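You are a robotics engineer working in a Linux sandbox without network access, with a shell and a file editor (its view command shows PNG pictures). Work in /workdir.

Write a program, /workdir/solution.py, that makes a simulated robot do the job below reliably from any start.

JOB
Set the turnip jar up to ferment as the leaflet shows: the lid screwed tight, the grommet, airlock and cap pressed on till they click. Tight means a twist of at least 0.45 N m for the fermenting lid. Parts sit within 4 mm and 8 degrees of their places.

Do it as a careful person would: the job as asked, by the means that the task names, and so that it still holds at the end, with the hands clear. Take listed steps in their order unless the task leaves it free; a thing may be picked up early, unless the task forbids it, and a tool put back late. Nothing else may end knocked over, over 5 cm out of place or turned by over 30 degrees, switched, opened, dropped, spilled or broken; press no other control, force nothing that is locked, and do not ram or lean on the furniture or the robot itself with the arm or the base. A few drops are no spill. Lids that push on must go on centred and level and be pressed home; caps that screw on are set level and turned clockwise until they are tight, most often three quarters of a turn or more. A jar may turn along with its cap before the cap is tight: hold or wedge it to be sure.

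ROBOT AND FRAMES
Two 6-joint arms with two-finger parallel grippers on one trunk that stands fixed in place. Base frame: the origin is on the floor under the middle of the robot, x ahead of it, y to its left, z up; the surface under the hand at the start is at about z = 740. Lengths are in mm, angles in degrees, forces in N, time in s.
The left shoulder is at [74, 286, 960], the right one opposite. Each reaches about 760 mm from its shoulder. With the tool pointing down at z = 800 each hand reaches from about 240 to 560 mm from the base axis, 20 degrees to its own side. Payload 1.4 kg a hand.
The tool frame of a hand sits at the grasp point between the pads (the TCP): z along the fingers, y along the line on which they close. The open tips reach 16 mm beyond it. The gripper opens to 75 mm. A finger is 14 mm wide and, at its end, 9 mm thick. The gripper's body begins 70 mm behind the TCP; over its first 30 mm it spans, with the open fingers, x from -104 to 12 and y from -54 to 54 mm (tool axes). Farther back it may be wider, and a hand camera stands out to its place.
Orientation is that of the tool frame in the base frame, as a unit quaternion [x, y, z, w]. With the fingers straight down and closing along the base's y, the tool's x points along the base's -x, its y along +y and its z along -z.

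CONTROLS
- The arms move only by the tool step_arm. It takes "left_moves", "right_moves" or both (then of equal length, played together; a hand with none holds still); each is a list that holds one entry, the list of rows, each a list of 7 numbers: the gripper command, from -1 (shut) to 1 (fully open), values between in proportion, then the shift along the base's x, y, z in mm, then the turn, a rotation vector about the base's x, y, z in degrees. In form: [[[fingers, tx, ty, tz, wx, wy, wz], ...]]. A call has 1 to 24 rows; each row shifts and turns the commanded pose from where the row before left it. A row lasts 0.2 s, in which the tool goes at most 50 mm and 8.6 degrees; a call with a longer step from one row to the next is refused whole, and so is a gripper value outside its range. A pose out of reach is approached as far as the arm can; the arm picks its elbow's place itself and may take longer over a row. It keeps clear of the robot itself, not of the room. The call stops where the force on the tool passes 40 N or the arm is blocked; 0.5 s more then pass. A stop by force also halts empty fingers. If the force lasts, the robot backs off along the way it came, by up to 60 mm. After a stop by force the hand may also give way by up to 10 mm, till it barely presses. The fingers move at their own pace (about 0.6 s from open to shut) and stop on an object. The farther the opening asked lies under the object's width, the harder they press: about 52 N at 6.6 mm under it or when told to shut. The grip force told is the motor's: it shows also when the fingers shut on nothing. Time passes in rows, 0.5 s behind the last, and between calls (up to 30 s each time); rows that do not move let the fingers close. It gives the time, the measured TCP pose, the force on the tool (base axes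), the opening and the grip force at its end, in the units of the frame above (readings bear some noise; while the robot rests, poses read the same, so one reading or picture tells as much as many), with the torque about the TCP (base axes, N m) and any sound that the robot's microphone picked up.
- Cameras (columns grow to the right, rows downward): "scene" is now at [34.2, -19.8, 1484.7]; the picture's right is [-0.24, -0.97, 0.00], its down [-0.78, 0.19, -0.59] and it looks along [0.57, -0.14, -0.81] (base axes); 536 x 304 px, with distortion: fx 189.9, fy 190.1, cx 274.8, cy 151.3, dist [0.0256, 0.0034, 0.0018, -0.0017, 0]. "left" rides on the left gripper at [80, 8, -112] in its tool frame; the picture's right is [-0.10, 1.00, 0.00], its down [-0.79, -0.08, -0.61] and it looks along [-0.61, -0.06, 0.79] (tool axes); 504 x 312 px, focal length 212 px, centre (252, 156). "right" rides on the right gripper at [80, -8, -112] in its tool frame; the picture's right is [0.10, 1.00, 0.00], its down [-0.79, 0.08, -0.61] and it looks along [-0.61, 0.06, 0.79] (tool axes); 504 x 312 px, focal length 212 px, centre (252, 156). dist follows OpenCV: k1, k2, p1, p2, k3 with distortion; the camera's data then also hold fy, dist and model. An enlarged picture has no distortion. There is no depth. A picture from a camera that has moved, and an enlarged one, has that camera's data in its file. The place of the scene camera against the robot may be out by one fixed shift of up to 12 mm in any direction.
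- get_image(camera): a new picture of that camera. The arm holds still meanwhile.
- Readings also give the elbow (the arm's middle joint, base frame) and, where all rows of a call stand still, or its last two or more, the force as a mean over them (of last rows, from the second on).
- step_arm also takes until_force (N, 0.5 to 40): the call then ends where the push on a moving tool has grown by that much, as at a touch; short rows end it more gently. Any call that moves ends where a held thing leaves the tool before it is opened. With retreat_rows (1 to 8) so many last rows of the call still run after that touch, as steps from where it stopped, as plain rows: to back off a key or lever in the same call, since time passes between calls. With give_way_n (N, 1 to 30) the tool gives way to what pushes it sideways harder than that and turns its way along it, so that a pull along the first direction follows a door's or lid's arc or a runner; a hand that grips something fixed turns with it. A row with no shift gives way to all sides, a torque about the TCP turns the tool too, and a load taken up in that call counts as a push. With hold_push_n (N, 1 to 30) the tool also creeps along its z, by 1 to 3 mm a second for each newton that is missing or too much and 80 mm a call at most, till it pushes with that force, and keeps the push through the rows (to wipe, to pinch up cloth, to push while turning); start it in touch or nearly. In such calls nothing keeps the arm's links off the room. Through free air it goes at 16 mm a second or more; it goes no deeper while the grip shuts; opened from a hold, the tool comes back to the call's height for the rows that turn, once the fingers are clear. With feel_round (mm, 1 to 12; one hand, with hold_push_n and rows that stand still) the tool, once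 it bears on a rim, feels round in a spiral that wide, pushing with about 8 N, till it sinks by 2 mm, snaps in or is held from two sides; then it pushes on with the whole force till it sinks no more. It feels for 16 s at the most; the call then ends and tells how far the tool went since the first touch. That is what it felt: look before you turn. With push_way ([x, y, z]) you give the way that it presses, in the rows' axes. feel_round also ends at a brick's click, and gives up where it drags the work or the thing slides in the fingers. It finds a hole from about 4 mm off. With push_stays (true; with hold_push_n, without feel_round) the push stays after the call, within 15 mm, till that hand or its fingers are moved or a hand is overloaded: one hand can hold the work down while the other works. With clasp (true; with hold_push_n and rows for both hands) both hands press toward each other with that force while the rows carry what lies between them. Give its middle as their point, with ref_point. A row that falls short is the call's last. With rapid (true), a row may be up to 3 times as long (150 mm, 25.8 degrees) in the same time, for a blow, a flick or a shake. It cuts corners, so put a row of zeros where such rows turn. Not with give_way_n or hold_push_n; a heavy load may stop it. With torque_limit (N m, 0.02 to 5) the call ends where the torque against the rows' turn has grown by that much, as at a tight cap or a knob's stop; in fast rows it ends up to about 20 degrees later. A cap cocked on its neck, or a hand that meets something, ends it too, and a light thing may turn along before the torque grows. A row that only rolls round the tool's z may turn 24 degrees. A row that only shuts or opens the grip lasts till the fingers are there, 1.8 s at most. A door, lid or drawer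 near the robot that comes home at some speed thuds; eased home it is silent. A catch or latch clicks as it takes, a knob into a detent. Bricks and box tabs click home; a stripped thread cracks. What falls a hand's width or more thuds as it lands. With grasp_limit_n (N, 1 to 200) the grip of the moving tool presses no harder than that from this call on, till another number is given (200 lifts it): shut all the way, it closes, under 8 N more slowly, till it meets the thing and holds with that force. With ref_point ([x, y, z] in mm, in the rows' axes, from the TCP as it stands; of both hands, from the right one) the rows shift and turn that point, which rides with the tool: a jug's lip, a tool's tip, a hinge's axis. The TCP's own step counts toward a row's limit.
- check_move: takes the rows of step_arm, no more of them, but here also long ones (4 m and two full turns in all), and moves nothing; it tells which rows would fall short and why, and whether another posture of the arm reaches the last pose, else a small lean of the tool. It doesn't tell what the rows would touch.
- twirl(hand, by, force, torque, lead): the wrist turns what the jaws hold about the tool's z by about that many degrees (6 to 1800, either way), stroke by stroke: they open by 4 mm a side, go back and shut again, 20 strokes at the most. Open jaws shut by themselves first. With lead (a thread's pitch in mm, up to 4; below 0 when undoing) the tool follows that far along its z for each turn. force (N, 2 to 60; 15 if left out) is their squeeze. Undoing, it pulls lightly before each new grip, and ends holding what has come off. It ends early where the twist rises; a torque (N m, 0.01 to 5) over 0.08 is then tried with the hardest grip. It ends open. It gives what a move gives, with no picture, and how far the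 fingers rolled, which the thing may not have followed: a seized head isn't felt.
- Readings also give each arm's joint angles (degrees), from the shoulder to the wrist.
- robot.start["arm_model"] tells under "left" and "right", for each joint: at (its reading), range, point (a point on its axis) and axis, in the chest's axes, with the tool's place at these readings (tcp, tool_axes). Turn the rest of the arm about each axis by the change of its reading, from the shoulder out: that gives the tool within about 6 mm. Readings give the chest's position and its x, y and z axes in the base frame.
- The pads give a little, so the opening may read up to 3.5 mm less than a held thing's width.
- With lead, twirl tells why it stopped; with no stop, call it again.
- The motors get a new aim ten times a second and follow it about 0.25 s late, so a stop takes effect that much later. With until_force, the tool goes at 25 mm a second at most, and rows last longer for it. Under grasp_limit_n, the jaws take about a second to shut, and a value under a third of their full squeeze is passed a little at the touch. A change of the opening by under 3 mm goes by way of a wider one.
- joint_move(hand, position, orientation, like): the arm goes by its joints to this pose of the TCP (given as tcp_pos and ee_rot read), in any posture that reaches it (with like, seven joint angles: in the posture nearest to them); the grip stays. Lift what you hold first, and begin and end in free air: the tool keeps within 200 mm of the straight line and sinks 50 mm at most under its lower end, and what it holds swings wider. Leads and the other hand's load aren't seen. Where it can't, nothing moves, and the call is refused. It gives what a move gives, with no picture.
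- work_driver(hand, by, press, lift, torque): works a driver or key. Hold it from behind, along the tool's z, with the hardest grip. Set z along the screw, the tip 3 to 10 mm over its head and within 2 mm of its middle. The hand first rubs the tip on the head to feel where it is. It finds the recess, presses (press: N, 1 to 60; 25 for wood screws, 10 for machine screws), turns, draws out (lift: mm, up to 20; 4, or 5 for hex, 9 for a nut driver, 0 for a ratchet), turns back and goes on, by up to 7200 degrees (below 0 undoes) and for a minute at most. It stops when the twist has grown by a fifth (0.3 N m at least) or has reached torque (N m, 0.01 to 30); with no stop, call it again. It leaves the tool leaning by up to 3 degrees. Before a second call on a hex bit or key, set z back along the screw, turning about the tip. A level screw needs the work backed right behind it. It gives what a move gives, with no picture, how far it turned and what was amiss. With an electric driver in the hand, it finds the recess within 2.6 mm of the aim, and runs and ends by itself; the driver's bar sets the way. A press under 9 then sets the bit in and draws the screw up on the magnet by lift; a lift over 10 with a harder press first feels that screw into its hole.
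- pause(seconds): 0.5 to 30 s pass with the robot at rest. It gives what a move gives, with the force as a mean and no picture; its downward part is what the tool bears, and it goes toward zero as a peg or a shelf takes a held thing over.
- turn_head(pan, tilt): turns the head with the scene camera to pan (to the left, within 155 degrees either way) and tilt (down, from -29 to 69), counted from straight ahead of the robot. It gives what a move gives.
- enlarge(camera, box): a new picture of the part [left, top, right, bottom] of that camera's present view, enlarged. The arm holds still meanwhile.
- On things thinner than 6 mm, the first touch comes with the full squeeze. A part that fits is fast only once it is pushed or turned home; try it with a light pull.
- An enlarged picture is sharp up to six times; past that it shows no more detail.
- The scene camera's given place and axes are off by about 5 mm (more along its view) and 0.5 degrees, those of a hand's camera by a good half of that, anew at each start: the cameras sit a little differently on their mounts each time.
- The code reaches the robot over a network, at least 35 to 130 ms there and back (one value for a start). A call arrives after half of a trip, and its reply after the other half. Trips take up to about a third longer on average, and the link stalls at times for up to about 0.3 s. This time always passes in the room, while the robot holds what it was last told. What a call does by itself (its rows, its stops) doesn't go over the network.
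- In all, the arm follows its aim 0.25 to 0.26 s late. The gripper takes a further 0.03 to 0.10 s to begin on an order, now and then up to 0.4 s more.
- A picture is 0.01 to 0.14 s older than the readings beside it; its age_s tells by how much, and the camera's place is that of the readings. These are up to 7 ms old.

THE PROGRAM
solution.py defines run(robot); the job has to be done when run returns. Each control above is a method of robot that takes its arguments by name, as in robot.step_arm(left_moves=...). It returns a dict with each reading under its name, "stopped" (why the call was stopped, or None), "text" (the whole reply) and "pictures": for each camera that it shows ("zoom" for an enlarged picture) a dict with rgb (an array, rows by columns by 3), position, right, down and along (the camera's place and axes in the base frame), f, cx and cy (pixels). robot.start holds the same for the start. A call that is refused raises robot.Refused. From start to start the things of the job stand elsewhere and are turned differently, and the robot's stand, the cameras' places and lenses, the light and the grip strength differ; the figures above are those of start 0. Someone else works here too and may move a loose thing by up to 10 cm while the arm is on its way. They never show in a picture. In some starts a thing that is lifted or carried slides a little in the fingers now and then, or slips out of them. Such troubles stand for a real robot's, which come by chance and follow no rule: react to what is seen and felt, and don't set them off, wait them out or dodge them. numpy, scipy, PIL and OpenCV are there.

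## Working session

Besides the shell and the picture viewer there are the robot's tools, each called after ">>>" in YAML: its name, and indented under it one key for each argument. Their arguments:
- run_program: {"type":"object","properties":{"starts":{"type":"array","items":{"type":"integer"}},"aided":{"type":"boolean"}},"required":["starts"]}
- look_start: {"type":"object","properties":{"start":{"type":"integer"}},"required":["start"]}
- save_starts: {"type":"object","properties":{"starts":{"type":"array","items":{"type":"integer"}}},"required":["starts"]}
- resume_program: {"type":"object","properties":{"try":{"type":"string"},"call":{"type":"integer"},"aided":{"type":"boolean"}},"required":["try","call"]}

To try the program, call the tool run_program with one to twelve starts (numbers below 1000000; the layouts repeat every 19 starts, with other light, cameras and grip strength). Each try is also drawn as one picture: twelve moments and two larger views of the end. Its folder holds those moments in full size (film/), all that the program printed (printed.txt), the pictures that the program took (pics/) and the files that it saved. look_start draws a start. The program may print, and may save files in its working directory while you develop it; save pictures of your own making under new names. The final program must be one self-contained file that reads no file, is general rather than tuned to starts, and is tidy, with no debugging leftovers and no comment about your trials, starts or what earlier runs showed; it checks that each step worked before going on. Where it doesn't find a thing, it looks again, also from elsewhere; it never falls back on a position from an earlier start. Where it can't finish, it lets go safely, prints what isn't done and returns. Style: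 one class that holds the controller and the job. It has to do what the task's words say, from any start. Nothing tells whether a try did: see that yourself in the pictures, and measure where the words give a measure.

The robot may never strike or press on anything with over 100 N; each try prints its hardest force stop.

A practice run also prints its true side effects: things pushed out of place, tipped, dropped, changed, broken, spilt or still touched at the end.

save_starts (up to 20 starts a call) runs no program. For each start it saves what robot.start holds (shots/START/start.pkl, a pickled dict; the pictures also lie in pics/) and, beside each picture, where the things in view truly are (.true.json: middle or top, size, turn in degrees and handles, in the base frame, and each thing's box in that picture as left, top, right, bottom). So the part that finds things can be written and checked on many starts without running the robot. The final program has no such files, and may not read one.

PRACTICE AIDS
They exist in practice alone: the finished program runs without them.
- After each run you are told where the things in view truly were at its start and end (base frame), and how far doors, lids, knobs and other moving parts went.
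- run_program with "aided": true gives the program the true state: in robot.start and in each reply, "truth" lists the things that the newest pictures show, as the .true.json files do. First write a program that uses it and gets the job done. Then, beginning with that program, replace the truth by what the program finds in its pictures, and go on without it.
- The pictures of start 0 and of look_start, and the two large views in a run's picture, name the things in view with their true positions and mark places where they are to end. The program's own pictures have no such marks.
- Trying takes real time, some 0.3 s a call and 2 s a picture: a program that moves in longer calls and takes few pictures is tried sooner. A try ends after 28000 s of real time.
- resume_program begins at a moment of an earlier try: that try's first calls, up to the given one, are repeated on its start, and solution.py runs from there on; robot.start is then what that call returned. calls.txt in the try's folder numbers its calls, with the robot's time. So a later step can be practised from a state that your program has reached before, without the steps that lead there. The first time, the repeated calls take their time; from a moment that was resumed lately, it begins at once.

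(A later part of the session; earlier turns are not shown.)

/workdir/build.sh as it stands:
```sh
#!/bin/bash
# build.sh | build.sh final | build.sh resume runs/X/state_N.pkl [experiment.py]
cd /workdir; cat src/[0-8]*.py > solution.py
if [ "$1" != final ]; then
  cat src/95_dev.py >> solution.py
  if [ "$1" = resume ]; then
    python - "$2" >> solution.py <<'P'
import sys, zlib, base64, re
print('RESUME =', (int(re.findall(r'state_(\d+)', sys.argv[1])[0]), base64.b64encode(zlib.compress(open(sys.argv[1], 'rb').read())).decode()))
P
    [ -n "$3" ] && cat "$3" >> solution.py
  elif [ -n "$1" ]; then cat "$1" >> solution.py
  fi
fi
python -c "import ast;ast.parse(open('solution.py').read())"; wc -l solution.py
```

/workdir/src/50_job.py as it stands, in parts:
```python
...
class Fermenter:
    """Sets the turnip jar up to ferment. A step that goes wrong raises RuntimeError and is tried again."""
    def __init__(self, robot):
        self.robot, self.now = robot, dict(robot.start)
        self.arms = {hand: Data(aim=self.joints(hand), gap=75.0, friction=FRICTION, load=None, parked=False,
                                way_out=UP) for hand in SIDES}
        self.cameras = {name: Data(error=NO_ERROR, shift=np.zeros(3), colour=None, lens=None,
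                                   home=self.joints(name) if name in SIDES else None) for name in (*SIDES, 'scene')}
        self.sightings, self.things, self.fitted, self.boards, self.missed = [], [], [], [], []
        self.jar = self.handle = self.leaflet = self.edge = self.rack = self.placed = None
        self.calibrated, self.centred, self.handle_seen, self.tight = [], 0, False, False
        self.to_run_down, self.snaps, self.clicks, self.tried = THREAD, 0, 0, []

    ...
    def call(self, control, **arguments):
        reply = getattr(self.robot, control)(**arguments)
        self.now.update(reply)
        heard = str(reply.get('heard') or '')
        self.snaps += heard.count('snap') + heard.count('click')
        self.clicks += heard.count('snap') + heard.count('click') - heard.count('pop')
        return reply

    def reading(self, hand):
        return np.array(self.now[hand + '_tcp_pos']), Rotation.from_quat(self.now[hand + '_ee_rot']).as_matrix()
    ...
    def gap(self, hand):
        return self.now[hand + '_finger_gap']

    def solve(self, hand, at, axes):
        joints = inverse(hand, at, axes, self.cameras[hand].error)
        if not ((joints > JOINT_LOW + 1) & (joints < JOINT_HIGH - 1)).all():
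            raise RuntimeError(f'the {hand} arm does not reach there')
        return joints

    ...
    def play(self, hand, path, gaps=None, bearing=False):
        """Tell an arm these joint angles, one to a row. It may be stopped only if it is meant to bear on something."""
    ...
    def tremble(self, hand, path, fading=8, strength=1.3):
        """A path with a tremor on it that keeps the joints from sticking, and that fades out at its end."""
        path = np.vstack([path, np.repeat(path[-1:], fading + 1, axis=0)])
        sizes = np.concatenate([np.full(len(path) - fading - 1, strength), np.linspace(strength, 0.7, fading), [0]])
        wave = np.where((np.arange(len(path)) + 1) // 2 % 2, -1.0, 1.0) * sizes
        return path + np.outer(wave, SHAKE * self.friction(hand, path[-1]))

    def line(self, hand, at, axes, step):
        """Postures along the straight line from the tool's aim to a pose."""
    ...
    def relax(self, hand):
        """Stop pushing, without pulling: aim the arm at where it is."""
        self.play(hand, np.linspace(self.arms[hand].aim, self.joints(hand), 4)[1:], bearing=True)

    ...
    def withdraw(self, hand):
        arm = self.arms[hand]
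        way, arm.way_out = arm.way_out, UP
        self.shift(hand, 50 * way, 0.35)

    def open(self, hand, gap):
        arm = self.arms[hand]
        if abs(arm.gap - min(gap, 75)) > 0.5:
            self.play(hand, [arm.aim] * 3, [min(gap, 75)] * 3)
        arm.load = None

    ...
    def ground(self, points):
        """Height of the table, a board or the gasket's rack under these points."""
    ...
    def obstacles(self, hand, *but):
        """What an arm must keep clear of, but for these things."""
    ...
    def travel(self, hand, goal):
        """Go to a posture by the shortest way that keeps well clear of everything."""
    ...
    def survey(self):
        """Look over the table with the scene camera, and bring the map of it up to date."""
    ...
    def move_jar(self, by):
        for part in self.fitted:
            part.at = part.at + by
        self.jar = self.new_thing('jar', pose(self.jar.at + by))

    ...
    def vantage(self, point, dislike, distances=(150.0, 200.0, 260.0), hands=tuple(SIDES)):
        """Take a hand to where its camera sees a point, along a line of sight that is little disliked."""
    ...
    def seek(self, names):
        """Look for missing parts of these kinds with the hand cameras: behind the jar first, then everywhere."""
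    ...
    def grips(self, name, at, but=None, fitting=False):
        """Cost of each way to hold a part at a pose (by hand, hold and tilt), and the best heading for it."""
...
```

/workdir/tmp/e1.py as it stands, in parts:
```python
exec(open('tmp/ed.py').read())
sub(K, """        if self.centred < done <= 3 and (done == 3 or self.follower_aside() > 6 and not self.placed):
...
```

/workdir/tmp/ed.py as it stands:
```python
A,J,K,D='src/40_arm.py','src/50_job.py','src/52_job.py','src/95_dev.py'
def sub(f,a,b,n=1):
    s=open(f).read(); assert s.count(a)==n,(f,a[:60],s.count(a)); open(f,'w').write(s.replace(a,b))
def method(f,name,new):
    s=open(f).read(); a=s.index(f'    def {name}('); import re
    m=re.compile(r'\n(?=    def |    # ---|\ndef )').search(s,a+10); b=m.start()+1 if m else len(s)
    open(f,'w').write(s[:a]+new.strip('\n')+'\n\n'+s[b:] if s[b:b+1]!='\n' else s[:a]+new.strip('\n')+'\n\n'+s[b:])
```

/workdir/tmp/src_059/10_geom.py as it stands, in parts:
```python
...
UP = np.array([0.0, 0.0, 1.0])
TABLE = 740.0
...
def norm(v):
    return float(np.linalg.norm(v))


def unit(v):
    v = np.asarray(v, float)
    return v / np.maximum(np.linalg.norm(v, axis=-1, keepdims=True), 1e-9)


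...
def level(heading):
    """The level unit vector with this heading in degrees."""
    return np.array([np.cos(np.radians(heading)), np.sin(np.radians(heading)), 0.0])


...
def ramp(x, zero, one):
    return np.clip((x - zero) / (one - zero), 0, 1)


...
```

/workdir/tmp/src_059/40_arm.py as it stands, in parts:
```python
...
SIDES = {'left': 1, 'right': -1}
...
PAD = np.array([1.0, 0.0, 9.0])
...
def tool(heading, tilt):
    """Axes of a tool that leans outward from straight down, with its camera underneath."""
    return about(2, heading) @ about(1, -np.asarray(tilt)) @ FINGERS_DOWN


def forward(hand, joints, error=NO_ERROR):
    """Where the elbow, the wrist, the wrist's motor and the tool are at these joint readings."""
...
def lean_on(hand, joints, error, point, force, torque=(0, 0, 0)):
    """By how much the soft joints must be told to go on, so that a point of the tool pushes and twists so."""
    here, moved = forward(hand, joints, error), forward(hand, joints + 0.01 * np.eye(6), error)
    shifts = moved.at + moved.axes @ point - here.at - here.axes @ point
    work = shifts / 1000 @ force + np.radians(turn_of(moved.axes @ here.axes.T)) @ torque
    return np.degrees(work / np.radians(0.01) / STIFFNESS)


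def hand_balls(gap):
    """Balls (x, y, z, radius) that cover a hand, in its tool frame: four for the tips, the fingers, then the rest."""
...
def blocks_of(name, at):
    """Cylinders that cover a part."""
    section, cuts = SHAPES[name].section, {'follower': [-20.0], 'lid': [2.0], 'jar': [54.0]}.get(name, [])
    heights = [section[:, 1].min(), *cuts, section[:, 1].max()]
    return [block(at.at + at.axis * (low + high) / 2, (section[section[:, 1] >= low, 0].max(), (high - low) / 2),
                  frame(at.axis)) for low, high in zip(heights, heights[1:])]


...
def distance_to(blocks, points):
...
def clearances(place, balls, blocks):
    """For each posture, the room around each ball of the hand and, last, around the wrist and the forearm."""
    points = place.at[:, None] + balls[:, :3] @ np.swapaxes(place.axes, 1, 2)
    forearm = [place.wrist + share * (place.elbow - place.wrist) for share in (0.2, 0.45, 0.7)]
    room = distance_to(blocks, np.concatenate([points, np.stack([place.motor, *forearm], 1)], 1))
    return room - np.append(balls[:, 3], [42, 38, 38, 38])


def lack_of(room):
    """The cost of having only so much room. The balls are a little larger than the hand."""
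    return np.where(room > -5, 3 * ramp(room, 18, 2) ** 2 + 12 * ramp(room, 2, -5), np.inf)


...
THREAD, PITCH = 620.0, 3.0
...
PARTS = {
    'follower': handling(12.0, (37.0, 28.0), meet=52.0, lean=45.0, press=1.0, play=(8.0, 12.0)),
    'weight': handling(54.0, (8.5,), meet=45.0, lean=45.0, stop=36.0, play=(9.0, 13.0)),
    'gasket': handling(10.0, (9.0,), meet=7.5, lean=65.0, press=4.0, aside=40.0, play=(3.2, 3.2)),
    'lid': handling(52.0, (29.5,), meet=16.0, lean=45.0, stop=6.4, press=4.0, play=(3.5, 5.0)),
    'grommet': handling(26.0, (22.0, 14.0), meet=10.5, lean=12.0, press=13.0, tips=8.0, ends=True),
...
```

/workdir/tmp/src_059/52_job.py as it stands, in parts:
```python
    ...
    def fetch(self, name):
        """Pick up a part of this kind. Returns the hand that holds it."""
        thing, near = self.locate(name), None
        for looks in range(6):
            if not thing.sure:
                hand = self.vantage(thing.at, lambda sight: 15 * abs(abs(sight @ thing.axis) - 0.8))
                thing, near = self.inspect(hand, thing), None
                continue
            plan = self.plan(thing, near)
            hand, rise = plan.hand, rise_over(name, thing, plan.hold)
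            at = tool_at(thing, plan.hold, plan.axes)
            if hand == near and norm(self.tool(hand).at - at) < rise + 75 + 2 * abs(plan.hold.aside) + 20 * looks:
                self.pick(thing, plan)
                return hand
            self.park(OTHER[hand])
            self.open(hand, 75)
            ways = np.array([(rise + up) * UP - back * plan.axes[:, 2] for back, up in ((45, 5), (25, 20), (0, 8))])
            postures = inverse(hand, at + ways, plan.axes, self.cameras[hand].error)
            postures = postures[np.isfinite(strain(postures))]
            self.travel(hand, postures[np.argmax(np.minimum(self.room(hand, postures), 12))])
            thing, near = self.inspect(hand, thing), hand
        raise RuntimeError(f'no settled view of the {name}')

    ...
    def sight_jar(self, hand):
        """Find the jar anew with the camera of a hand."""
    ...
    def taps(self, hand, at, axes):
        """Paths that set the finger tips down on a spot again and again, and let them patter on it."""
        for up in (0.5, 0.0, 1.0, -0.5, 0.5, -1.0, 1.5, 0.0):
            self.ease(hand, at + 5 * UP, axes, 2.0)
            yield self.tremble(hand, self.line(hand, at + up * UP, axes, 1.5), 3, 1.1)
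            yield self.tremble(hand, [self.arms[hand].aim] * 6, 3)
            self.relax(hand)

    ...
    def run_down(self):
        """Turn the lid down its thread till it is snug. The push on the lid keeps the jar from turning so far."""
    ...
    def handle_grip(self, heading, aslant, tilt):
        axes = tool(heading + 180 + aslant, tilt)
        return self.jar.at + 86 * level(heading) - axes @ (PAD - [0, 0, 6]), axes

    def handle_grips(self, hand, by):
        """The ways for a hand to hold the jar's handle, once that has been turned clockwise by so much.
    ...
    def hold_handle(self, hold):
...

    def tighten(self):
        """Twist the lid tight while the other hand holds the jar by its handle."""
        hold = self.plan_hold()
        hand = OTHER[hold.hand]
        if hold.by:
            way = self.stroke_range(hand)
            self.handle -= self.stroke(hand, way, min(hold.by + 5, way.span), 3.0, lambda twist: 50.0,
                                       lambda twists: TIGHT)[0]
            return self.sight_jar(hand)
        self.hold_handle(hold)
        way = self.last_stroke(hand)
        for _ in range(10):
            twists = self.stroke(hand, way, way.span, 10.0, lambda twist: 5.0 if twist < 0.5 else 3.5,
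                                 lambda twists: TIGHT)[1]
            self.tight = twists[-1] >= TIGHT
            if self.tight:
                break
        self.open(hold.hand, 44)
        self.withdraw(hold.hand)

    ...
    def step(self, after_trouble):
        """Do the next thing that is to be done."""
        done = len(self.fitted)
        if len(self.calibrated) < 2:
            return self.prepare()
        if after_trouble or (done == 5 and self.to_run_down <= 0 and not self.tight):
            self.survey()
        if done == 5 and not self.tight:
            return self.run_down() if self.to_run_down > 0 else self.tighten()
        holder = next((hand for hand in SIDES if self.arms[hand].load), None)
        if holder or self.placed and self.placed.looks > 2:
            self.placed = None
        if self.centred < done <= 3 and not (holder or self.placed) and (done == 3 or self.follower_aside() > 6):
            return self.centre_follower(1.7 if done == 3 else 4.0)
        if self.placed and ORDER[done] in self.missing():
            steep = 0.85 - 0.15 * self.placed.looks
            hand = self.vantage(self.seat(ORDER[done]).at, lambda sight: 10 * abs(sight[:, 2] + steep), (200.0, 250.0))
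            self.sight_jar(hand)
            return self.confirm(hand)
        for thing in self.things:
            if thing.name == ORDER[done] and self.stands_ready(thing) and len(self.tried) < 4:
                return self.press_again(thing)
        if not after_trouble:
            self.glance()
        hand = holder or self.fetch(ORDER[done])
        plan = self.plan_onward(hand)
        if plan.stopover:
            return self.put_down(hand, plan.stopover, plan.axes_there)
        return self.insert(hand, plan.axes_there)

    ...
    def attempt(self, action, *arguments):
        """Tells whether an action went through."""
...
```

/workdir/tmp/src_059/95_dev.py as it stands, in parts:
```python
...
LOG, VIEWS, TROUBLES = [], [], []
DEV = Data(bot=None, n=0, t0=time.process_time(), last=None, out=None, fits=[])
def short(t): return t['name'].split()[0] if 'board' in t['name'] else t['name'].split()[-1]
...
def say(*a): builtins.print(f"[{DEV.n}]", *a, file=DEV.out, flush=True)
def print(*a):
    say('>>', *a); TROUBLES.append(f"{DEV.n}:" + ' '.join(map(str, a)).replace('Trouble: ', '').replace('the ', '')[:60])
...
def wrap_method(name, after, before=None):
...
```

```bash
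cd /workdir && cp -r src tmp/src_060 && grep -n "^TIGHT\|^SNUG\|^NUDGE\|^THREAD\|^STIFFNESS\|^TABLE\|^STRETCHED\|^[A-Z, _]* = " src/40_arm.py src/20_shapes.py src/10_geom.py | cut -c1-170 && python - <<'EOF'
exec(open('tmp/ed.py').read())
sub(K, """        for up in (0.5, 0.0, 1.0, -0.5, 0.5, -1.0, 1.5, 0.0):
""", """        for up in (0.5, 0, 1, -0.5, 0.5, -1, 1.5, 0, -1.5, 1, -2, 2, -1, -2.5, 0, -3, 2.5, -2, -3.5, -1.5, -4, 0.5):
""")
sub(A, """    return np.where(room > -5, 3 * ramp(room, 18, 2) ** 2 + 12 * ramp(room, 2, -5), np.inf)
""", """    cost = 3 * ramp(room, 18, 2) ** 2 + 12 * ramp(room, 2, -5) + 60 * ramp(room, -5, -11)
    return np.where(room > -11, cost, np.inf)
""")
sub(K, """            if not thing.sure:
                hand = self.vantage(thing.at""", """            if not thing.sure or np.isinf(self.grips(name, thing, thing).cost.min()):
                hand = self.vantage(thing.at""")
sub(J, """        self.clicks += heard.count('snap') + heard.count('click') - heard.count('pop')
""", """        self.clicks += heard.count('snap') + heard.count('click') - heard.count('pop')
        if 'pop' in heard:
            print(f'Trouble: a joint has popped with {len(self.fitted)} parts fitted')
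""")
sub(J, "self.to_run_down, self.snaps, self.clicks, self.tried = THREAD, 0, 0, []", "self.to_run_down, self.snaps, self.clicks, self.pulls, self.tried = THREAD, 0, 0, 0, []")
sub(K, """    def tighten(self):
""", '''    def free_lane(self, hand, at, axes):
        """How far toward the robot a hand with this hold on the handle can draw the jar over the bare table."""
        error, ways = self.cameras[hand].error, np.outer(np.arange(0, self.jar.at[0] - NEAR + 5, 5.0), [-1, 0, 0])
        feet = (self.jar.at + ways)[:, None] + [60 * level(heading) for heading in range(0, 360, 30)]
        feet[..., 2] = TABLE + 15
        loose = [each for thing in self.things for each in blocks_of(thing.name, thing)]
        place = forward(hand, self.solve(hand, at + ways, axes), error)
        free = clearances(place, hand_balls(44), self.obstacles(hand, self.jar, 'handle')).min(1) > 6
        free &= (self.ground(feet).max(1) < TABLE + 1) & (distance_to(loose, feet).min(1) > 10)
        return ways[max(np.cumprod(free).sum() - 1, 0)]

    def draw_near(self):
        """Draw a jar that stands far out nearer by its handle: a stretched arm is too coarse for the airlock."""
        self.pulls += 1
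        hold = min((option for hand in SIDES for option in self.handle_grips(hand, 0)), key=lambda option: option.cost)
        hand, (at, axes) = hold.hand, self.handle_grip(self.handle, hold.aslant, hold.tilt)
        way = self.free_lane(hand, at, axes)
        if norm(way) < 15:
            raise RuntimeError('there is no room to draw the jar nearer')
        self.hold_handle(hold)
        here = self.tool(hand)
        path = self.line(hand, here.at + way, here.axes, 3.0)
        pull = [lean_on(hand, posture, self.cameras[hand].error, PAD, min(k, DRAG) * unit(way))
                for k, posture in enumerate(path)]
        self.play(hand, self.tremble(hand, path + pull, 3, 1.0))
        self.move_jar((self.tool(hand).at - here.at) * [1, 1, 0])
        self.relax(hand)
        self.open(hand, 44)
        self.withdraw(hand)
        self.survey()
        self.seek(PARTS)

    def tighten(self):
''')
sub(K, """        if done == 5 and not self.tight:
            return self.run_down()""", """        if not done and self.jar.at[0] > NEAR + 35 and self.pulls < 2 and not any(
                arm.load for arm in self.arms.values()):
            return self.draw_near()
        if done == 5 and not self.tight:
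            return self.run_down()""")
EOF
grep -n "SNUG" -B3 -A6 src/40_arm.py | head -40
```

```text
src/40_arm.py:5:SIDES = {'left': 1, 'right': -1}
src/40_arm.py:6:OTHER = {'left': 'right', 'right': 'left'}
src/40_arm.py:7:JOINT_LOW = np.array([-148.0, -88.0, 2.0, -88.0, 2.0, -118.0])
src/40_arm.py:8:JOINT_HIGH = np.array([173.0, 118.0, 175.0, 88.0, 178.0, 118.0])
src/40_arm.py:9:STRETCHED = 24.0
src/40_arm.py:10:STIFFNESS = np.array([74.0, 74.0, 74.0, 9.4, 9.4, 9.4])
src/40_arm.py:11:FRICTION = np.array([0.4, 1.5, 1.15, 1.05, 0.75, 0.8])
src/40_arm.py:12:SHAKE = np.array([1, 1, -1, 1, 1, 1])
src/40_arm.py:13:SHOULDER = np.array([0, 1, 0, 0, 0, 0])
src/40_arm.py:14:CREEPING = np.eye(6)[[0, 1, 3]]
src/40_arm.py:15:FINGERS_DOWN = np.diag([-1.0, 1.0, -1.0])
src/40_arm.py:16:PAD = np.array([1.0, 0.0, 9.0])
src/40_arm.py:17:TIP = 9.0
src/40_arm.py:20:NO_ERROR = np.zeros(12)
src/40_arm.py:21:HAND_ERROR = np.array([0.7, 0.7, 0.9, 3.0, 2.0, 2.0, 5.0, 5.0, 5.0, 0.35, 0.35, 0.35])
src/40_arm.py:22:SCENE_ERROR = np.array([1.0, 1.0, 1.0, 1.0, 1.0, 1.0, 9.0, 9.0, 9.0, 0.6, 0.6, 0.6])
src/40_arm.py:205:ORDER = ['follower', 'weight', 'weight', 'gasket', 'lid', 'grommet', 'cup', 'bell', 'cap']
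src/40_arm.py:221:SNUG, TIGHT = 0.2, 0.85
src/40_arm.py:222:THREAD, PITCH = 620.0, 3.0
src/40_arm.py:223:NUDGE = 3.3
src/40_arm.py:224:PARTS = {
src/40_arm.py:234:TILTS = np.arange(-180.0, 180.0, 5.0)
src/40_arm.py:235:HEADINGS = np.arange(-180.0, 180.0, 10.0)
src/20_shapes.py:17:SHAPES = {
src/20_shapes.py:35:SEATS = {'jar': 75.0, 'turnips': 53.0, 'follower': 122.0, 'weight': 109.0, 'gasket': 148.0, 'lid': 155.0,
src/10_geom.py:8:UP = np.array([0.0, 0.0, 1.0])
src/10_geom.py:9:TABLE = 740.0
src/10_geom.py:10:BOARD = 8.0
219-                play=play, tips=tips, ends=ends)
220-
221-
222:SNUG, TIGHT = 0.2, 0.85
223-THREAD, PITCH = 620.0, 3.0
224-NUDGE = 3.3
225-PARTS = {
226-    'follower': handling(12.0, (37.0, 28.0), meet=52.0, lean=45.0, press=1.0, play=(8.0, 12.0)),
227-    'weight': handling(54.0, (8.5,), meet=45.0, lean=45.0, stop=36.0, play=(9.0, 13.0)),
228-    'gasket': handling(10.0, (9.0,), meet=7.5, lean=65.0, press=4.0, aside=40.0, play=(3.2, 3.2)),
```

```bash
cd /workdir && python - <<'EOF'
exec(open('tmp/ed.py').read())
sub(A, "NUDGE = 3.3\n", "NUDGE = 3.3\nNEAR, DRAG = 540.0, 4.0\n")
EOF
cat > tmp/exp_pull.py <<'EOF'
def jar_now(s): return [(x['centre'], x['yaw'], x['tilt']) for x in s.now.get('truth') or [] if short(x) == 'jar']
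DEV.pulling = False
wrap_method('draw_near', lambda s, r: (setattr(DEV, 'pulling', False), say('pulled', jar_now(s))), lambda s: setattr(DEV, 'pulling', True))
wrap_method('free_lane', lambda s, r, h, *a: (setattr(DEV, 'hand', h), say('lane', h, r)))
_call = Fermenter.call
def call(self, control, **k):
    if DEV.pulling and control == 'step_arm' and self.arms[getattr(DEV, 'hand', 'left')].gap == 0 and len(k.get(DEV.hand + '_moves', [[]])[0]) > 3:
        pass
    r = _call(self, control, **k)
    if DEV.pulling and control == 'step_arm': say('  pull', self.tool(DEV.hand).at, self.now[DEV.hand + '_force'], self.gap(DEV.hand), jar_now(self))
    return r
Fermenter.call = call
def experiment(b):
    went = True
    while len(b.fitted) < (1 if b.pulls else 3) and DEV.n < 230 and len(TROUBLES) < 4:
        went = b.attempt(b.step, not went)
        if not went: b.attempt(b.draw_back)
    b.attempt(b.give_up)
EOF
./build.sh tmp/exp_pull.py; awk 'length>120' src/[0-8]*.py
```

```text
2661 solution.py
```

>>> run_program:
  starts: [230,236,217,103]
  aided: true

```text
start 230: the program ran to its end; ended at 330 s after 174 calls; force stops 0; side effects: none; picture: runs/061_start230/film.png
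truly, at the start (base frame, mm): turnip jar middle [466.0, 28.0, 815.0], turned -81.0 degrees; pickle follower middle [417.0, 324.0, 772.0], turned -174.0 degrees; stoneware weight middle [334.0, 64.0, 747.0], turned -148.0 degrees; stoneware weight middle [584.0, -22.0, 747.0], turned 154.0 degrees; jar gasket middle [535.0, 216.0, 761.0], turned -91.0 degrees; airlock bell middle [335.0, -368.0, 757.0], turned 7.0 degrees; fermenting lid middle [480.0, -261.0, 766.0], turned 13.0 degrees; lid grommet middle [472.0, -356.0, 750.0], turned 178.0 degrees; airlock cup middle [612.0, -259.0, 774.0], turned 141.0 degrees; airlock cap middle [345.0, -38.0, 747.0], turned -150.0 degrees; grey fermenting board middle [476.0, -205.0, 754.0], turned -90.0 degrees; white fermenting board middle [481.0, 273.0, 748.0], turned -91.0 degrees
truly, at the end (base frame, mm): turnip jar middle [466.0, 28.0, 815.0], turned -82.0 degrees; pickle follower middle [466.0, 9.0, 862.0], turned 157.0 degrees; stoneware weight middle [465.0, 10.0, 849.0], turned -148.0 degrees; stoneware weight middle [466.0, 10.0, 863.0], turned 74.0 degrees; jar gasket middle [535.0, 216.0, 761.0], turned -91.0 degrees; airlock bell middle [335.0, -368.0, 757.0], turned 7.0 degrees; fermenting lid middle [480.0, -261.0, 766.0], turned 13.0 degrees; lid grommet middle [472.0, -356.0, 750.0], turned 178.0 degrees; airlock cup middle [612.0, -259.0, 774.0], turned 141.0 degrees; airlock cap middle [345.0, -38.0, 747.0], turned -150.0 degrees; white fermenting board middle [481.0, 273.0, 748.0], turned -91.0 degrees; grey fermenting board middle [476.0, -205.0, 754.0], turned -90.0 degrees
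145:weight does not go in

start 236: the program ran to its end; ended at 211 s after 129 calls; force stops 0; side effects: none; picture: runs/061_start236/film.png
truly, at the start (base frame, mm): turnip jar middle [597.0, 12.0, 815.0], turned 0.0 degrees; pickle follower middle [361.0, 26.0, 764.0], turned -19.0 degrees; stoneware weight middle [483.0, 246.0, 755.0], turned -136.0 degrees; stoneware weight middle [365.0, 209.0, 747.0], turned 95.0 degrees; jar gasket middle [581.0, 160.0, 761.0], turned -90.0 degrees; airlock bell middle [527.0, -121.0, 757.0], turned -34.0 degrees; fermenting lid middle [569.0, -232.0, 766.0], turned 156.0 degrees; lid grommet middle [398.0, -67.0, 750.0], turned -17.0 degrees; airlock cup middle [379.0, -207.0, 774.0], turned 42.0 degrees; airlock cap middle [534.0, -371.0, 755.0], turned 44.0 degrees; grey fermenting board middle [526.0, -255.0, 754.0], turned -90.0 degrees; white fermenting board middle [526.0, 215.0, 748.0], turned -90.0 degrees
truly, at the end (base frame, mm): turnip jar middle [518.0, -33.0, 815.0], turned 27.0 degrees; pickle follower middle [534.0, -23.0, 862.0], turned -40.0 degrees; stoneware weight middle [483.0, 246.0, 755.0], turned -136.0 degrees; stoneware weight middle [365.0, 209.0, 747.0], turned 95.0 degrees; jar gasket middle [581.0, 160.0, 761.0], turned -90.0 degrees; airlock bell middle [527.0, -121.0, 757.0], turned -34.0 degrees; fermenting lid middle [569.0, -232.0, 766.0], turned 156.0 degrees; lid grommet middle [398.0, -67.0, 750.0], turned -17.0 degrees; airlock cup middle [379.0, -207.0, 774.0], turned 42.0 degrees; airlock cap middle [534.0, -371.0, 755.0], turned 44.0 degrees
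63:fingers shut to 0.0 mm, not on 12

start 217: the program ran to its end; ended at 190 s after 112 calls; force stops 0; side effects: none; picture: runs/061_start217/film.png
truly, at the start (base frame, mm): turnip jar middle [597.0, 12.0, 815.0], turned 0.0 degrees; pickle follower middle [361.0, 26.0, 764.0], turned -19.0 degrees; stoneware weight middle [483.0, 246.0, 755.0], turned -136.0 degrees; stoneware weight middle [365.0, 209.0, 747.0], turned 95.0 degrees; jar gasket middle [581.0, 160.0, 761.0], turned -90.0 degrees; airlock bell middle [527.0, -121.0, 757.0], turned -34.0 degrees; fermenting lid middle [569.0, -232.0, 766.0], turned 156.0 degrees; lid grommet middle [398.0, -67.0, 750.0], turned -17.0 degrees; airlock cup middle [379.0, -207.0, 774.0], turned 42.0 degrees; airlock cap middle [534.0, -371.0, 755.0], turned 44.0 degrees; white fermenting board middle [526.0, 215.0, 748.0], turned -90.0 degrees; grey fermenting board middle [526.0, -255.0, 754.0], turned -90.0 degrees
truly, at the end (base frame, mm): turnip jar middle [520.0, 10.0, 815.0], turned -5.0 degrees; pickle follower middle [538.0, 8.0, 862.0], turned -10.0 degrees; stoneware weight middle [483.0, 246.0, 755.0], turned -136.0 degrees; stoneware weight middle [365.0, 209.0, 747.0], turned 95.0 degrees; jar gasket middle [581.0, 160.0, 761.0], turned -90.0 degrees; airlock bell middle [527.0, -121.0, 757.0], turned -34.0 degrees; fermenting lid middle [569.0, -232.0, 766.0], turned 156.0 degrees; lid grommet middle [398.0, -67.0, 750.0], turned -17.0 degrees; airlock cup middle [379.0, -207.0, 774.0], turned 42.0 degrees; airlock cap middle [534.0, -371.0, 755.0], turned 44.0 degrees; grey fermenting board middle [526.0, -255.0, 754.0], turned -90.0 degrees

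start 103: the program ran to its end; ended at 177 s after 111 calls; force stops 0; side effects: none; picture: runs/061_start103/film.png
truly, at the start (base frame, mm): turnip jar middle [597.0, 12.0, 815.0], turned 0.0 degrees; pickle follower middle [361.0, 26.0, 764.0], turned -19.0 degrees; stoneware weight middle [483.0, 246.0, 755.0], turned -136.0 degrees; stoneware weight middle [365.0, 209.0, 747.0], turned 95.0 degrees; jar gasket middle [581.0, 160.0, 761.0], turned -90.0 degrees; airlock bell middle [527.0, -121.0, 757.0], turned -34.0 degrees; fermenting lid middle [569.0, -232.0, 766.0], turned 156.0 degrees; lid grommet middle [398.0, -67.0, 750.0], turned -17.0 degrees; airlock cup middle [379.0, -207.0, 774.0], turned 42.0 degrees; airlock cap middle [534.0, -371.0, 755.0], turned 44.0 degrees; white fermenting board middle [526.0, 215.0, 748.0], turned -90.0 degrees; grey fermenting board middle [526.0, -255.0, 754.0], turned -90.0 degrees
truly, at the end (base frame, mm): turnip jar middle [519.0, 11.0, 815.0], turned -2.0 degrees; pickle follower middle [540.0, 10.0, 862.0], turned -10.0 degrees; stoneware weight middle [483.0, 246.0, 755.0], turned -136.0 degrees; stoneware weight middle [365.0, 209.0, 747.0], turned 95.0 degrees; jar gasket middle [581.0, 160.0, 761.0], turned -90.0 degrees; airlock bell middle [527.0, -121.0, 757.0], turned -34.0 degrees; fermenting lid middle [569.0, -232.0, 766.0], turned 156.0 degrees; lid grommet middle [398.0, -67.0, 750.0], turned -17.0 degrees; airlock cup middle [379.0, -207.0, 774.0], turned 42.0 degrees; airlock cap middle [534.0, -371.0, 755.0], turned 44.0 degrees; grey fermenting board middle [526.0, -255.0, 754.0], turned -90.0 degrees
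```

```bash
cd /workdir; for s in 236 217 103; do echo == $s; sed -n '/lane/,$p' runs/061_start$s/dev.txt | grep -v "refit\|inspect\|load\|lean" | cut -c1-190 | head -34; grep "survey\|calib" runs/061_start$s/dev.txt | head -4 | cut -c1-160; done; echo == 230; grep "pick\|inspect w\|vantage\|RAISE\|grasp\|enter" runs/061_start230/dev.txt | cut -c1-170
```

```text
== 236
[58] lane left [-85.   0.   0.]
[59]   pull [ 292.2  376.  1097.8] [-0.7, -0.4, -0.7] 43.9 [([597.0, 12.0, 815.0], 0.0, 0)]
[60]   pull [493.1  -1.5 856.6] [-1.9, -2.8, 3.2] 44.2 [([545.0, -21.0, 815.0], 22.0, 0)]
[61]   pull [531.7  39.4 794.9] [-4.1, 2.7, 1.2] 43.8 [([571.0, -25.0, 815.0], 30.0, 0)]
[62]   pull [532.1  39.7 795.3] [-0.9, 0.4, 0.3] 43.8 [([571.0, -25.0, 815.0], 30.0, 0)]
[63]   pull [532.5  40.2 795.4] [-1.1, 0.1, 0.3] 0.0 [([571.0, -25.0, 815.0], 30.0, 0)]
[63] RAISE hold_handle RuntimeError('the fingers shut to 0.0 mm, not on 12') sc0.92/1.00
[63] >> Trouble: the fingers shut to 0.0 mm, not on 12
[64]   pull [534.7  61.  785.6] [-3.1, 2.6, 2.1] 0.0 [([571.0, -25.0, 815.0], 30.0, 0)]
[65]   pull [534.6  60.8 786. ] [0.8, -0.4, -0.2] 30.1 [([571.0, -25.0, 815.0], 30.0, 0)]
[66]   pull [491.4  86.9 795.7] [0.5, 0.1, -0.2] 30.1 [([571.0, -25.0, 815.0], 30.0, 0)]
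[66] --- step 0 follower 90s cpu21
[67]   pull [ 294.1  374.7 1100.7] [-0.1, -1.9, -0.2] 30.1 [([571.0, -25.0, 815.0], 30.0, 0)]
[68]   pull [ 294.8  374.6 1100.3] [-1.0, 0.8, -1.7] 74.8 [([571.0, -25.0, 815.0], 30.0, 0)]
[76] survey fol wei wei gas lid gro cup bel cap jar [591.7 -14.6 815. ] 211 True
[76] lane right [-55.   0.   0.]
[77]   pull [ 291.4 -375.4 1099.2] [-0.5, 0.0, -0.6] 44.2 [([571.0, -25.0, 815.0], 30.0, 0)]
[78]   pull [482.2 -80.9 837.5] [-3.5, -3.0, 1.0] 44.2 [([571.0, -25.0, 815.0], 30.0, 0)]
[79]   pull [483.4 -80.9 839. ] [0.9, 1.0, 0.2] 44.2 [([571.0, -25.0, 815.0], 30.0, 0)]
[80]   pull [515.1 -60.6 816.7] [0.3, -0.4, -0.2] 44.2 [([571.0, -25.0, 815.0], 30.0, 0)]
[81]   pull [515.9 -61.3 816.8] [-1.1, -1.3, -0.1] 11.9 [([571.0, -24.0, 815.0], 29.0, 0)]
[81] handle gap 11.9 [('jar', 815.0, 29.0), ('lid', 766.0, 156.0)]
[82]   pull [459.9 -65.6 815.7] [2.4, -1.4, 1.5] 11.9 [([518.0, -33.0, 815.0], 27.0, 0)]
[83]   pull [461.2 -66.9 816.5] [1.2, -0.9, 0.1] 11.9 [([518.0, -33.0, 815.0], 27.0, 0)]
[84]   pull [461.2 -66.9 816.5] [0.8, -1.1, -1.0] 43.9 [([518.0, -33.0, 815.0], 27.0, 0)]
[85]   pull [422.5 -90.5 841. ] [-0.2, -0.1, -0.1] 43.9 [([518.0, -33.0, 815.0], 27.0, 0)]
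[86]   pull [ 292.5 -374.3 1100.6] [1.0, 2.4, -3.3] 43.9 [([518.0, -33.0, 815.0], 27.0, 0)]
[87]   pull [ 291.  -373.7 1099.4] [-1.3, -0.2, -2.2] 43.9 [([518.0, -33.0, 815.0], 27.0, 0)]
[88]   pull [ 291.7 -373.9 1098.4] [-1.6, 1.1, -2.0] 74.6 [([518.0, -33.0, 815.0], 27.0, 0)]
[96] survey fol wei wei gas lid gro cup bel cap jar [535.7 -18.9 815. ] 212 True
[96] seek fol wei wei gas lid gro cup bel cap
[96] pulled [([518.0, -33.0, 815.0], 27.0, 0)]
[96] --- step 0 follower 134s cpu27
[100] pick follower hd50 right L13 a0 r0 tilt35 cost-1.5 to hd30 
[12] survey fol wei wei gas lid gro cup bel cap jar [629.5  10.3 815. ] 180 True
[28] calib left [-0.2 -0.1  0.1  1.5  1.6 -0.6  9.7 -1.4 -1.8] [-0.  -1.3  2.6] [ 4.1 15.  11.1 11.   8.6  9.9] 14
[49] calib right [-0.3 -0.4  0.1  1.4  0.5 -1.5  8.4 -0.6 -0.9] [ 0.5  0.5 -0.7] [ 4.7 15.1 12.3 11.3  9.4  8.3] 22
[58] survey fol wei wei gas lid gro cup bel cap jar [620.3  11.4 815. ] 180 True
== 217
[58] lane left [-80.   0.   0.]
[59]   pull [ 288.4  371.4 1098.1] [-0.9, -0.2, -1.9] 43.9 [([597.0, 12.0, 815.0], 0.0, 0)]
[60]   pull [492.3  22.7 836.3] [-0.4, -0.1, 0.1] 43.9 [([597.0, 12.0, 815.0], 0.0, 0)]
[61]   pull [530.1   7.3 819.5] [-0.4, -0.9, 0.2] 43.9 [([597.0, 12.0, 815.0], 0.0, 0)]
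[62]   pull [530.2   8.6 818.8] [1.1, 0.3, 0.7] 12.5 [([597.0, 6.0, 815.0], -3.0, 0)]
[62] handle gap 12.5 [('jar', 815.0, -3.0), ('lid', 766.0, 156.0)]
[63]   pull [460.9  13.3 817.3] [2.1, 3.3, 1.4] 12.3 [([530.0, 10.0, 815.0], -5.0, 0)]
[64]   pull [451.1  13.2 817.9] [4.0, 0.7, -0.1] 12.3 [([520.0, 10.0, 815.0], -5.0, 0)]
[65]   pull [452.9  15.1 818.4] [1.5, -1.1, 0.8] 12.3 [([520.0, 10.0, 815.0], -5.0, 0)]
[66]   pull [452.8  14.9 818.5] [0.3, 0.7, -1.2] 44.1 [([520.0, 10.0, 815.0], -5.0, 0)]
[67]   pull [410.3  30.9 843.9] [-0.6, -1.0, -0.4] 44.1 [([520.0, 10.0, 815.0], -5.0, 0)]
[68]   pull [ 291.1  372.9 1099.7] [0.7, -1.4, -3.0] 44.1 [([520.0, 10.0, 815.0], -5.0, 0)]
[69]   pull [ 289.3  371.8 1098.8] [0.4, -1.2, 0.4] 44.1 [([520.0, 10.0, 815.0], -5.0, 0)]
[70]   pull [ 289.6  371.4 1098.8] [-0.4, 0.0, -0.6] 74.9 [([520.0, 10.0, 815.0], -5.0, 0)]
[78] survey fol wei wei gas lid gro cup bel cap jar [538.7  11.8 815.1] 181 True
[78] seek fol wei wei gas lid gro cup bel cap
[78] pulled [([520.0, 10.0, 815.0], -5.0, 0)]
[78] --- step 0 follower 107s cpu24
[82] pick follower hd-40 left L13 a0 r0 tilt35 cost-1.5 to hd-30 
[89] grasp follower gap 10.4 [-1.2  1.2 -1.2] [0.1, -1.3, 0.5]
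[91] onward left L13 a0 r0 tilt35 cost0.5 to hd-30 
[93] sight jar sc0.78/0.54 [541.3   7.7 815.4] T0.5 err[-0.1 -0.5  0.4] T0 y-5
[101] enter True [ 0.5 -0.7 46.5] 52.0
[107] confirm follower sc0.97/0.58 off [-5.   1.4  2.5] [536.    7.1 864.3] T1.6 err[-2.  -0.9  2.3] T0 y-10
[112] END cpu28
[12] survey fol wei wei gas lid gro cup bel cap jar [619.6   3.2 815. ] 179 True
[29] calib left [ 0.4 -0.1  0.1  1.3  1.8 -0.6  4.7 -5.8 -1. ] [-0.6 -1.5  2.2] [ 3.6 14.6 11.9 11.5  7.9  8.5] 15
[49] calib right [-0.4 -0.5  0.1  1.4 -0.  -1.7  5.  -4.5 -1.8] [-1.5  4.4  2.4] [ 5.  15.4 13.  11.9  9.4  8.5] 22
[58] survey fol wei wei gas lid gro cup bel cap jar [617.7   7.2 815.1] 180 True
== 103
[58] lane left [-80.   0.   0.]
[59]   pull [ 286.   372.5 1101.5] [-0.7, -0.4, -0.6] 44.1 [([597.0, 12.0, 815.0], 0.0, 0)]
[60]   pull [488.5  29.6 836.2] [-0.3, 1.2, -0.7] 44.1 [([597.0, 12.0, 815.0], 0.0, 0)]
[61]   pull [527.   12.  818.1] [-1.1, 1.2, -0.6] 44.1 [([597.0, 12.0, 815.0], 0.0, 0)]
[62]   pull [527.1  13.  817.7] [0.0, 1.2, -0.2] 12.3 [([596.0, 7.0, 815.0], -1.0, 1)]
[62] handle gap 12.3 [('jar', 815.0, -1.0), ('lid', 766.0, 156.0)]
[63]   pull [459.1  13.7 816.8] [2.5, 3.4, 1.2] 12.2 [([531.0, 11.0, 815.0], -2.0, 0)]
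[64]   pull [447.5  14.2 817.2] [3.3, 0.7, 0.3] 11.9 [([519.0, 11.0, 815.0], -2.0, 0)]
[65]   pull [448.8  15.6 817.4] [0.4, -0.2, 0.8] 11.9 [([519.0, 11.0, 815.0], -2.0, 0)]
[66]   pull [448.9  15.6 817.5] [-0.2, 0.9, 0.1] 44.2 [([519.0, 11.0, 815.0], -2.0, 0)]
[67]   pull [407.1  30.1 840.1] [-0.2, 1.7, -0.7] 44.2 [([519.0, 11.0, 815.0], -2.0, 0)]
[68]   pull [ 286.5  374.6 1102.3] [0.0, -1.9, -4.1] 44.2 [([519.0, 11.0, 815.0], -2.0, 0)]
[69]   pull [ 284.8  373.6 1101.8] [-0.3, -0.7, 0.0] 44.2 [([519.0, 11.0, 815.0], -2.0, 0)]
[70]   pull [ 284.8  373.7 1101.7] [0.6, 0.1, 0.8] 75.0 [([519.0, 11.0, 815.0], -2.0, 0)]
[78] survey fol wei wei gas lid gro cup bel cap jar [535.5  13.9 815. ] 180 True
[78] seek fol wei wei gas lid gro cup bel cap
[78] pulled [([519.0, 11.0, 815.0], -2.0, 0)]
[78] --- step 0 follower 103s cpu24
[82] pick follower hd-40 left L13 a0 r0 tilt35 cost-1.5 to hd-30 
[89] grasp follower gap 10.3 [0.7 0.2 1.5] [-0.3, 0.5, -0.3]
[91] onward left L13 a0 r0 tilt35 cost0.3 to hd-30 
[94] sight jar sc0.74/0.43 [538.8  14.  814. ] T0.5 err[-1.7  3.8 -1. ] T0 y-2
[100] enter True [-0.4 -0.2 42.9] 52.0
[106] confirm follower sc0.98/0.57 off [-2.2  1.3  2.6] [537.8  14.1 863.2] T1.4 err[-2.2  4.1  1.2] T0 y-10
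[111] END cpu29
[12] survey fol wei wei gas lid gro cup bel cap jar [612.9   4.8 815. ] 180 True
[28] calib left [-0.2  0.   0.1  1.4  1.9 -0.2  1.8 -9.5  0.2] [-3.7  0.6 -0.9] [ 3.4 14.1 11.6 11.   8.6 10.2] 14
[49] calib right [-0.1 -0.1  0.2  1.1  0.3 -1.7  2.8 -1.2  0.6] [-0.5 -0.9 -0.1] [ 5.2 14.7 12.4 11.8  9.3  8.9] 22
[58] survey fol wei wei gas lid gro cup bel cap jar [615.1  12.7 815. ] 180 True
== 230
[52] vantage right [558.5 -89.5 889.7]
[58] pick follower hd0 left L13 a0 r0 tilt30 cost-1.5 to hd-30 
[65] grasp follower gap 10.3 [-1.2 -0.7 -1.1] [-0.9, -0.7, 0.2]
[79] enter True [ 0.2  0.7 45. ] 52.0
[91] inspect weight sc0.79/1.00 [335.3  62.3 747.3] T0.0 err[ 1.3 -1.7  0.3] T0 y-148
[91] pick weight hd-30 left L2 a0 r0 tilt25 cost-1.2 to hd-30 
[95] inspect weight sc0.88/1.00 [336.6  63.  747.5] T0.0 err[ 2.6 -1.   0.5] T0 y-148
[98] grasp weight gap 52.8 [-1.3  1.6  1.1] [-2.6, 2.1, 0.0]
[110] enter True [ 0.  -0.7 39.4] 45.0
[122] inspect weight sc0.81/1.00 [582.1 -16.8 747.2] T0.0 err[-1.9  5.2  0.2] T0 y154
[122] pick weight hd80 right L2 a0 r0 tilt40 cost15.8 to hd40 
[126] inspect weight sc0.87/1.00 [582.5 -15.4 747.7] T0.0 err[-1.5  6.6  0.7] T0 y154
[131] grasp weight gap 53.3 [-0.7 -0.2  0.8] [-3.3, -0.1, -0.2]
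[145] enter False [-1.4  0.1 30.8] 31.0
[145] RAISE step RuntimeError('the weight does not go in') sc0.85/0.74
[164] enter True [-0.4 -0.7 23.8] 31.0
```

```bash
cd /workdir && python - <<'EOF'
exec(open('tmp/ed.py').read())
sub(K, """            raise RuntimeError('there is no room to draw the jar nearer')
        self.hold_handle(hold)
""", """            raise RuntimeError('there is no room to draw the jar nearer')
        self.travel(hand, self.solve(hand, at - 85 * axes[:, 2] + 25 * UP, axes))
        before = self.jar.at
        self.sight_jar(hand)
        if norm(self.jar.at - before) > 15:
            raise RuntimeError('the jar has been moved')
        self.hold_handle(hold)
""")
sub(K, """        if not done and self.jar.at[0] > NEAR + 35 and self.pulls < 2 and not any(
                arm.load for arm in self.arms.values()):
            return self.draw_near()
        if done == 5 and not self.tight:
            return self.run_down() if self.to_run_down > 0 else self.tighten()
        holder = next((hand for hand in SIDES if self.arms[hand].load), None)
""", """        if done == 5 and not self.tight:
            return self.run_down() if self.to_run_down > 0 else self.tighten()
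        holder = next((hand for hand in SIDES if self.arms[hand].load), None)
        if not (done or holder or self.placed) and self.jar.at[0] > NEAR + 35 and self.pulls < 3:
            return self.draw_near()
""")
sub(K, """        self.survey()
        self.seek(PARTS)

    def tighten""", """        self.survey()

    def tighten""")
EOF
sed -i 's/while len(b.fitted) < (1 if b.pulls else 3) and DEV.n < 230/while (b.jar is None or b.jar.at[0] > 575) and b.pulls < 3 and DEV.n < 130/' tmp/exp_pull.py
./build.sh tmp/exp_pull.py; awk 'length>120' src/[0-8]*.py
```

```text
2664 solution.py
```

>>> run_program:
  starts: [236,217,84,65]
  aided: true

```text
start 236: the program ran to its end; ended at 111 s after 80 calls; force stops 0; side effects: none; picture: runs/062_start236/film.png
truly, at the start (base frame, mm): turnip jar middle [597.0, 12.0, 815.0], turned 0.0 degrees; pickle follower middle [361.0, 26.0, 764.0], turned -19.0 degrees; stoneware weight middle [483.0, 246.0, 755.0], turned -136.0 degrees; stoneware weight middle [365.0, 209.0, 747.0], turned 95.0 degrees; jar gasket middle [581.0, 160.0, 761.0], turned -90.0 degrees; airlock bell middle [527.0, -121.0, 757.0], turned -34.0 degrees; fermenting lid middle [569.0, -232.0, 766.0], turned 156.0 degrees; lid grommet middle [398.0, -67.0, 750.0], turned -17.0 degrees; airlock cup middle [379.0, -207.0, 774.0], turned 42.0 degrees; airlock cap middle [534.0, -371.0, 755.0], turned 44.0 degrees; grey fermenting board middle [526.0, -255.0, 754.0], turned -90.0 degrees; white fermenting board middle [526.0, 215.0, 748.0], turned -90.0 degrees
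truly, at the end (base frame, mm): turnip jar middle [516.0, 10.0, 815.0], turned -7.0 degrees; pickle follower middle [361.0, 26.0, 764.0], turned -19.0 degrees; stoneware weight middle [483.0, 246.0, 755.0], turned -136.0 degrees; stoneware weight middle [365.0, 209.0, 747.0], turned 95.0 degrees; jar gasket middle [581.0, 160.0, 761.0], turned -90.0 degrees; airlock bell middle [527.0, -121.0, 757.0], turned -34.0 degrees; fermenting lid middle [569.0, -232.0, 766.0], turned 156.0 degrees; lid grommet middle [398.0, -67.0, 750.0], turned -17.0 degrees; airlock cup middle [379.0, -207.0, 774.0], turned 42.0 degrees; airlock cap middle [534.0, -371.0, 755.0], turned 44.0 degrees; grey fermenting board middle [526.0, -255.0, 754.0], turned -90.0 degrees

start 217: the program ran to its end; ended at 114 s after 80 calls; force stops 0; side effects: none; picture: runs/062_start217/film.png
truly, at the start (base frame, mm): turnip jar middle [597.0, 12.0, 815.0], turned 0.0 degrees; pickle follower middle [361.0, 26.0, 764.0], turned -19.0 degrees; stoneware weight middle [483.0, 246.0, 755.0], turned -136.0 degrees; stoneware weight middle [365.0, 209.0, 747.0], turned 95.0 degrees; jar gasket middle [581.0, 160.0, 761.0], turned -90.0 degrees; airlock bell middle [527.0, -121.0, 757.0], turned -34.0 degrees; fermenting lid middle [569.0, -232.0, 766.0], turned 156.0 degrees; lid grommet middle [398.0, -67.0, 750.0], turned -17.0 degrees; airlock cup middle [379.0, -207.0, 774.0], turned 42.0 degrees; airlock cap middle [534.0, -371.0, 755.0], turned 44.0 degrees; white fermenting board middle [526.0, 215.0, 748.0], turned -90.0 degrees; grey fermenting board middle [526.0, -255.0, 754.0], turned -90.0 degrees
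truly, at the end (base frame, mm): turnip jar middle [520.0, 13.0, 815.0], turned -3.0 degrees; pickle follower middle [361.0, 26.0, 764.0], turned -19.0 degrees; stoneware weight middle [483.0, 246.0, 755.0], turned -136.0 degrees; stoneware weight middle [365.0, 209.0, 747.0], turned 95.0 degrees; jar gasket middle [581.0, 160.0, 761.0], turned -90.0 degrees; airlock bell middle [527.0, -121.0, 757.0], turned -34.0 degrees; fermenting lid middle [569.0, -232.0, 766.0], turned 156.0 degrees; lid grommet middle [398.0, -67.0, 750.0], turned -17.0 degrees; airlock cup middle [379.0, -207.0, 774.0], turned 42.0 degrees; airlock cap middle [534.0, -371.0, 755.0], turned 44.0 degrees; grey fermenting board middle [526.0, -255.0, 754.0], turned -90.0 degrees

start 84: the program ran to its end; ended at 113 s after 80 calls; force stops 0; side effects: none; picture: runs/062_start84/film.png
truly, at the start (base frame, mm): turnip jar middle [597.0, 12.0, 815.0], turned 0.0 degrees; pickle follower middle [361.0, 26.0, 764.0], turned -19.0 degrees; stoneware weight middle [483.0, 246.0, 755.0], turned -136.0 degrees; stoneware weight middle [365.0, 209.0, 747.0], turned 95.0 degrees; jar gasket middle [581.0, 160.0, 761.0], turned -90.0 degrees; airlock bell middle [527.0, -121.0, 757.0], turned -34.0 degrees; fermenting lid middle [569.0, -232.0, 766.0], turned 156.0 degrees; lid grommet middle [398.0, -67.0, 750.0], turned -17.0 degrees; airlock cup middle [379.0, -207.0, 774.0], turned 42.0 degrees; airlock cap middle [534.0, -371.0, 755.0], turned 44.0 degrees; white fermenting board middle [526.0, 215.0, 748.0], turned -90.0 degrees; grey fermenting board middle [526.0, -255.0, 754.0], turned -90.0 degrees
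truly, at the end (base frame, mm): turnip jar middle [520.0, 11.0, 815.0], turned -5.0 degrees; pickle follower middle [361.0, 26.0, 764.0], turned -19.0 degrees; stoneware weight middle [483.0, 246.0, 755.0], turned -136.0 degrees; stoneware weight middle [365.0, 209.0, 747.0], turned 95.0 degrees; jar gasket middle [581.0, 160.0, 761.0], turned -90.0 degrees; airlock bell middle [527.0, -121.0, 757.0], turned -34.0 degrees; fermenting lid middle [569.0, -232.0, 766.0], turned 156.0 degrees; lid grommet middle [398.0, -67.0, 750.0], turned -17.0 degrees; airlock cup middle [379.0, -207.0, 774.0], turned 42.0 degrees; airlock cap middle [534.0, -371.0, 755.0], turned 44.0 degrees; grey fermenting board middle [526.0, -255.0, 754.0], turned -90.0 degrees

start 65: the program ran to its end; ended at 108 s after 81 calls; force stops 0; side effects: none; picture: runs/062_start65/film.png
truly, at the start (base frame, mm): turnip jar middle [597.0, 12.0, 815.0], turned 0.0 degrees; pickle follower middle [361.0, 26.0, 764.0], turned -19.0 degrees; stoneware weight middle [483.0, 246.0, 755.0], turned -136.0 degrees; stoneware weight middle [365.0, 209.0, 747.0], turned 95.0 degrees; jar gasket middle [581.0, 160.0, 761.0], turned -90.0 degrees; airlock bell middle [527.0, -121.0, 757.0], turned -34.0 degrees; fermenting lid middle [569.0, -232.0, 766.0], turned 156.0 degrees; lid grommet middle [398.0, -67.0, 750.0], turned -17.0 degrees; airlock cup middle [379.0, -207.0, 774.0], turned 42.0 degrees; airlock cap middle [534.0, -371.0, 755.0], turned 44.0 degrees; grey fermenting board middle [526.0, -255.0, 754.0], turned -90.0 degrees; white fermenting board middle [526.0, 215.0, 748.0], turned -90.0 degrees
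truly, at the end (base frame, mm): turnip jar middle [522.0, 10.0, 815.0], turned -7.0 degrees; pickle follower middle [361.0, 26.0, 764.0], turned -19.0 degrees; stoneware weight middle [483.0, 246.0, 755.0], turned -136.0 degrees; stoneware weight middle [365.0, 209.0, 747.0], turned 95.0 degrees; jar gasket middle [581.0, 160.0, 761.0], turned -90.0 degrees; airlock bell middle [527.0, -121.0, 757.0], turned -34.0 degrees; fermenting lid middle [569.0, -232.0, 766.0], turned 156.0 degrees; lid grommet middle [398.0, -67.0, 750.0], turned -17.0 degrees; airlock cup middle [379.0, -207.0, 774.0], turned 42.0 degrees; airlock cap middle [534.0, -371.0, 755.0], turned 44.0 degrees; grey fermenting board middle [526.0, -255.0, 754.0], turned -90.0 degrees
```

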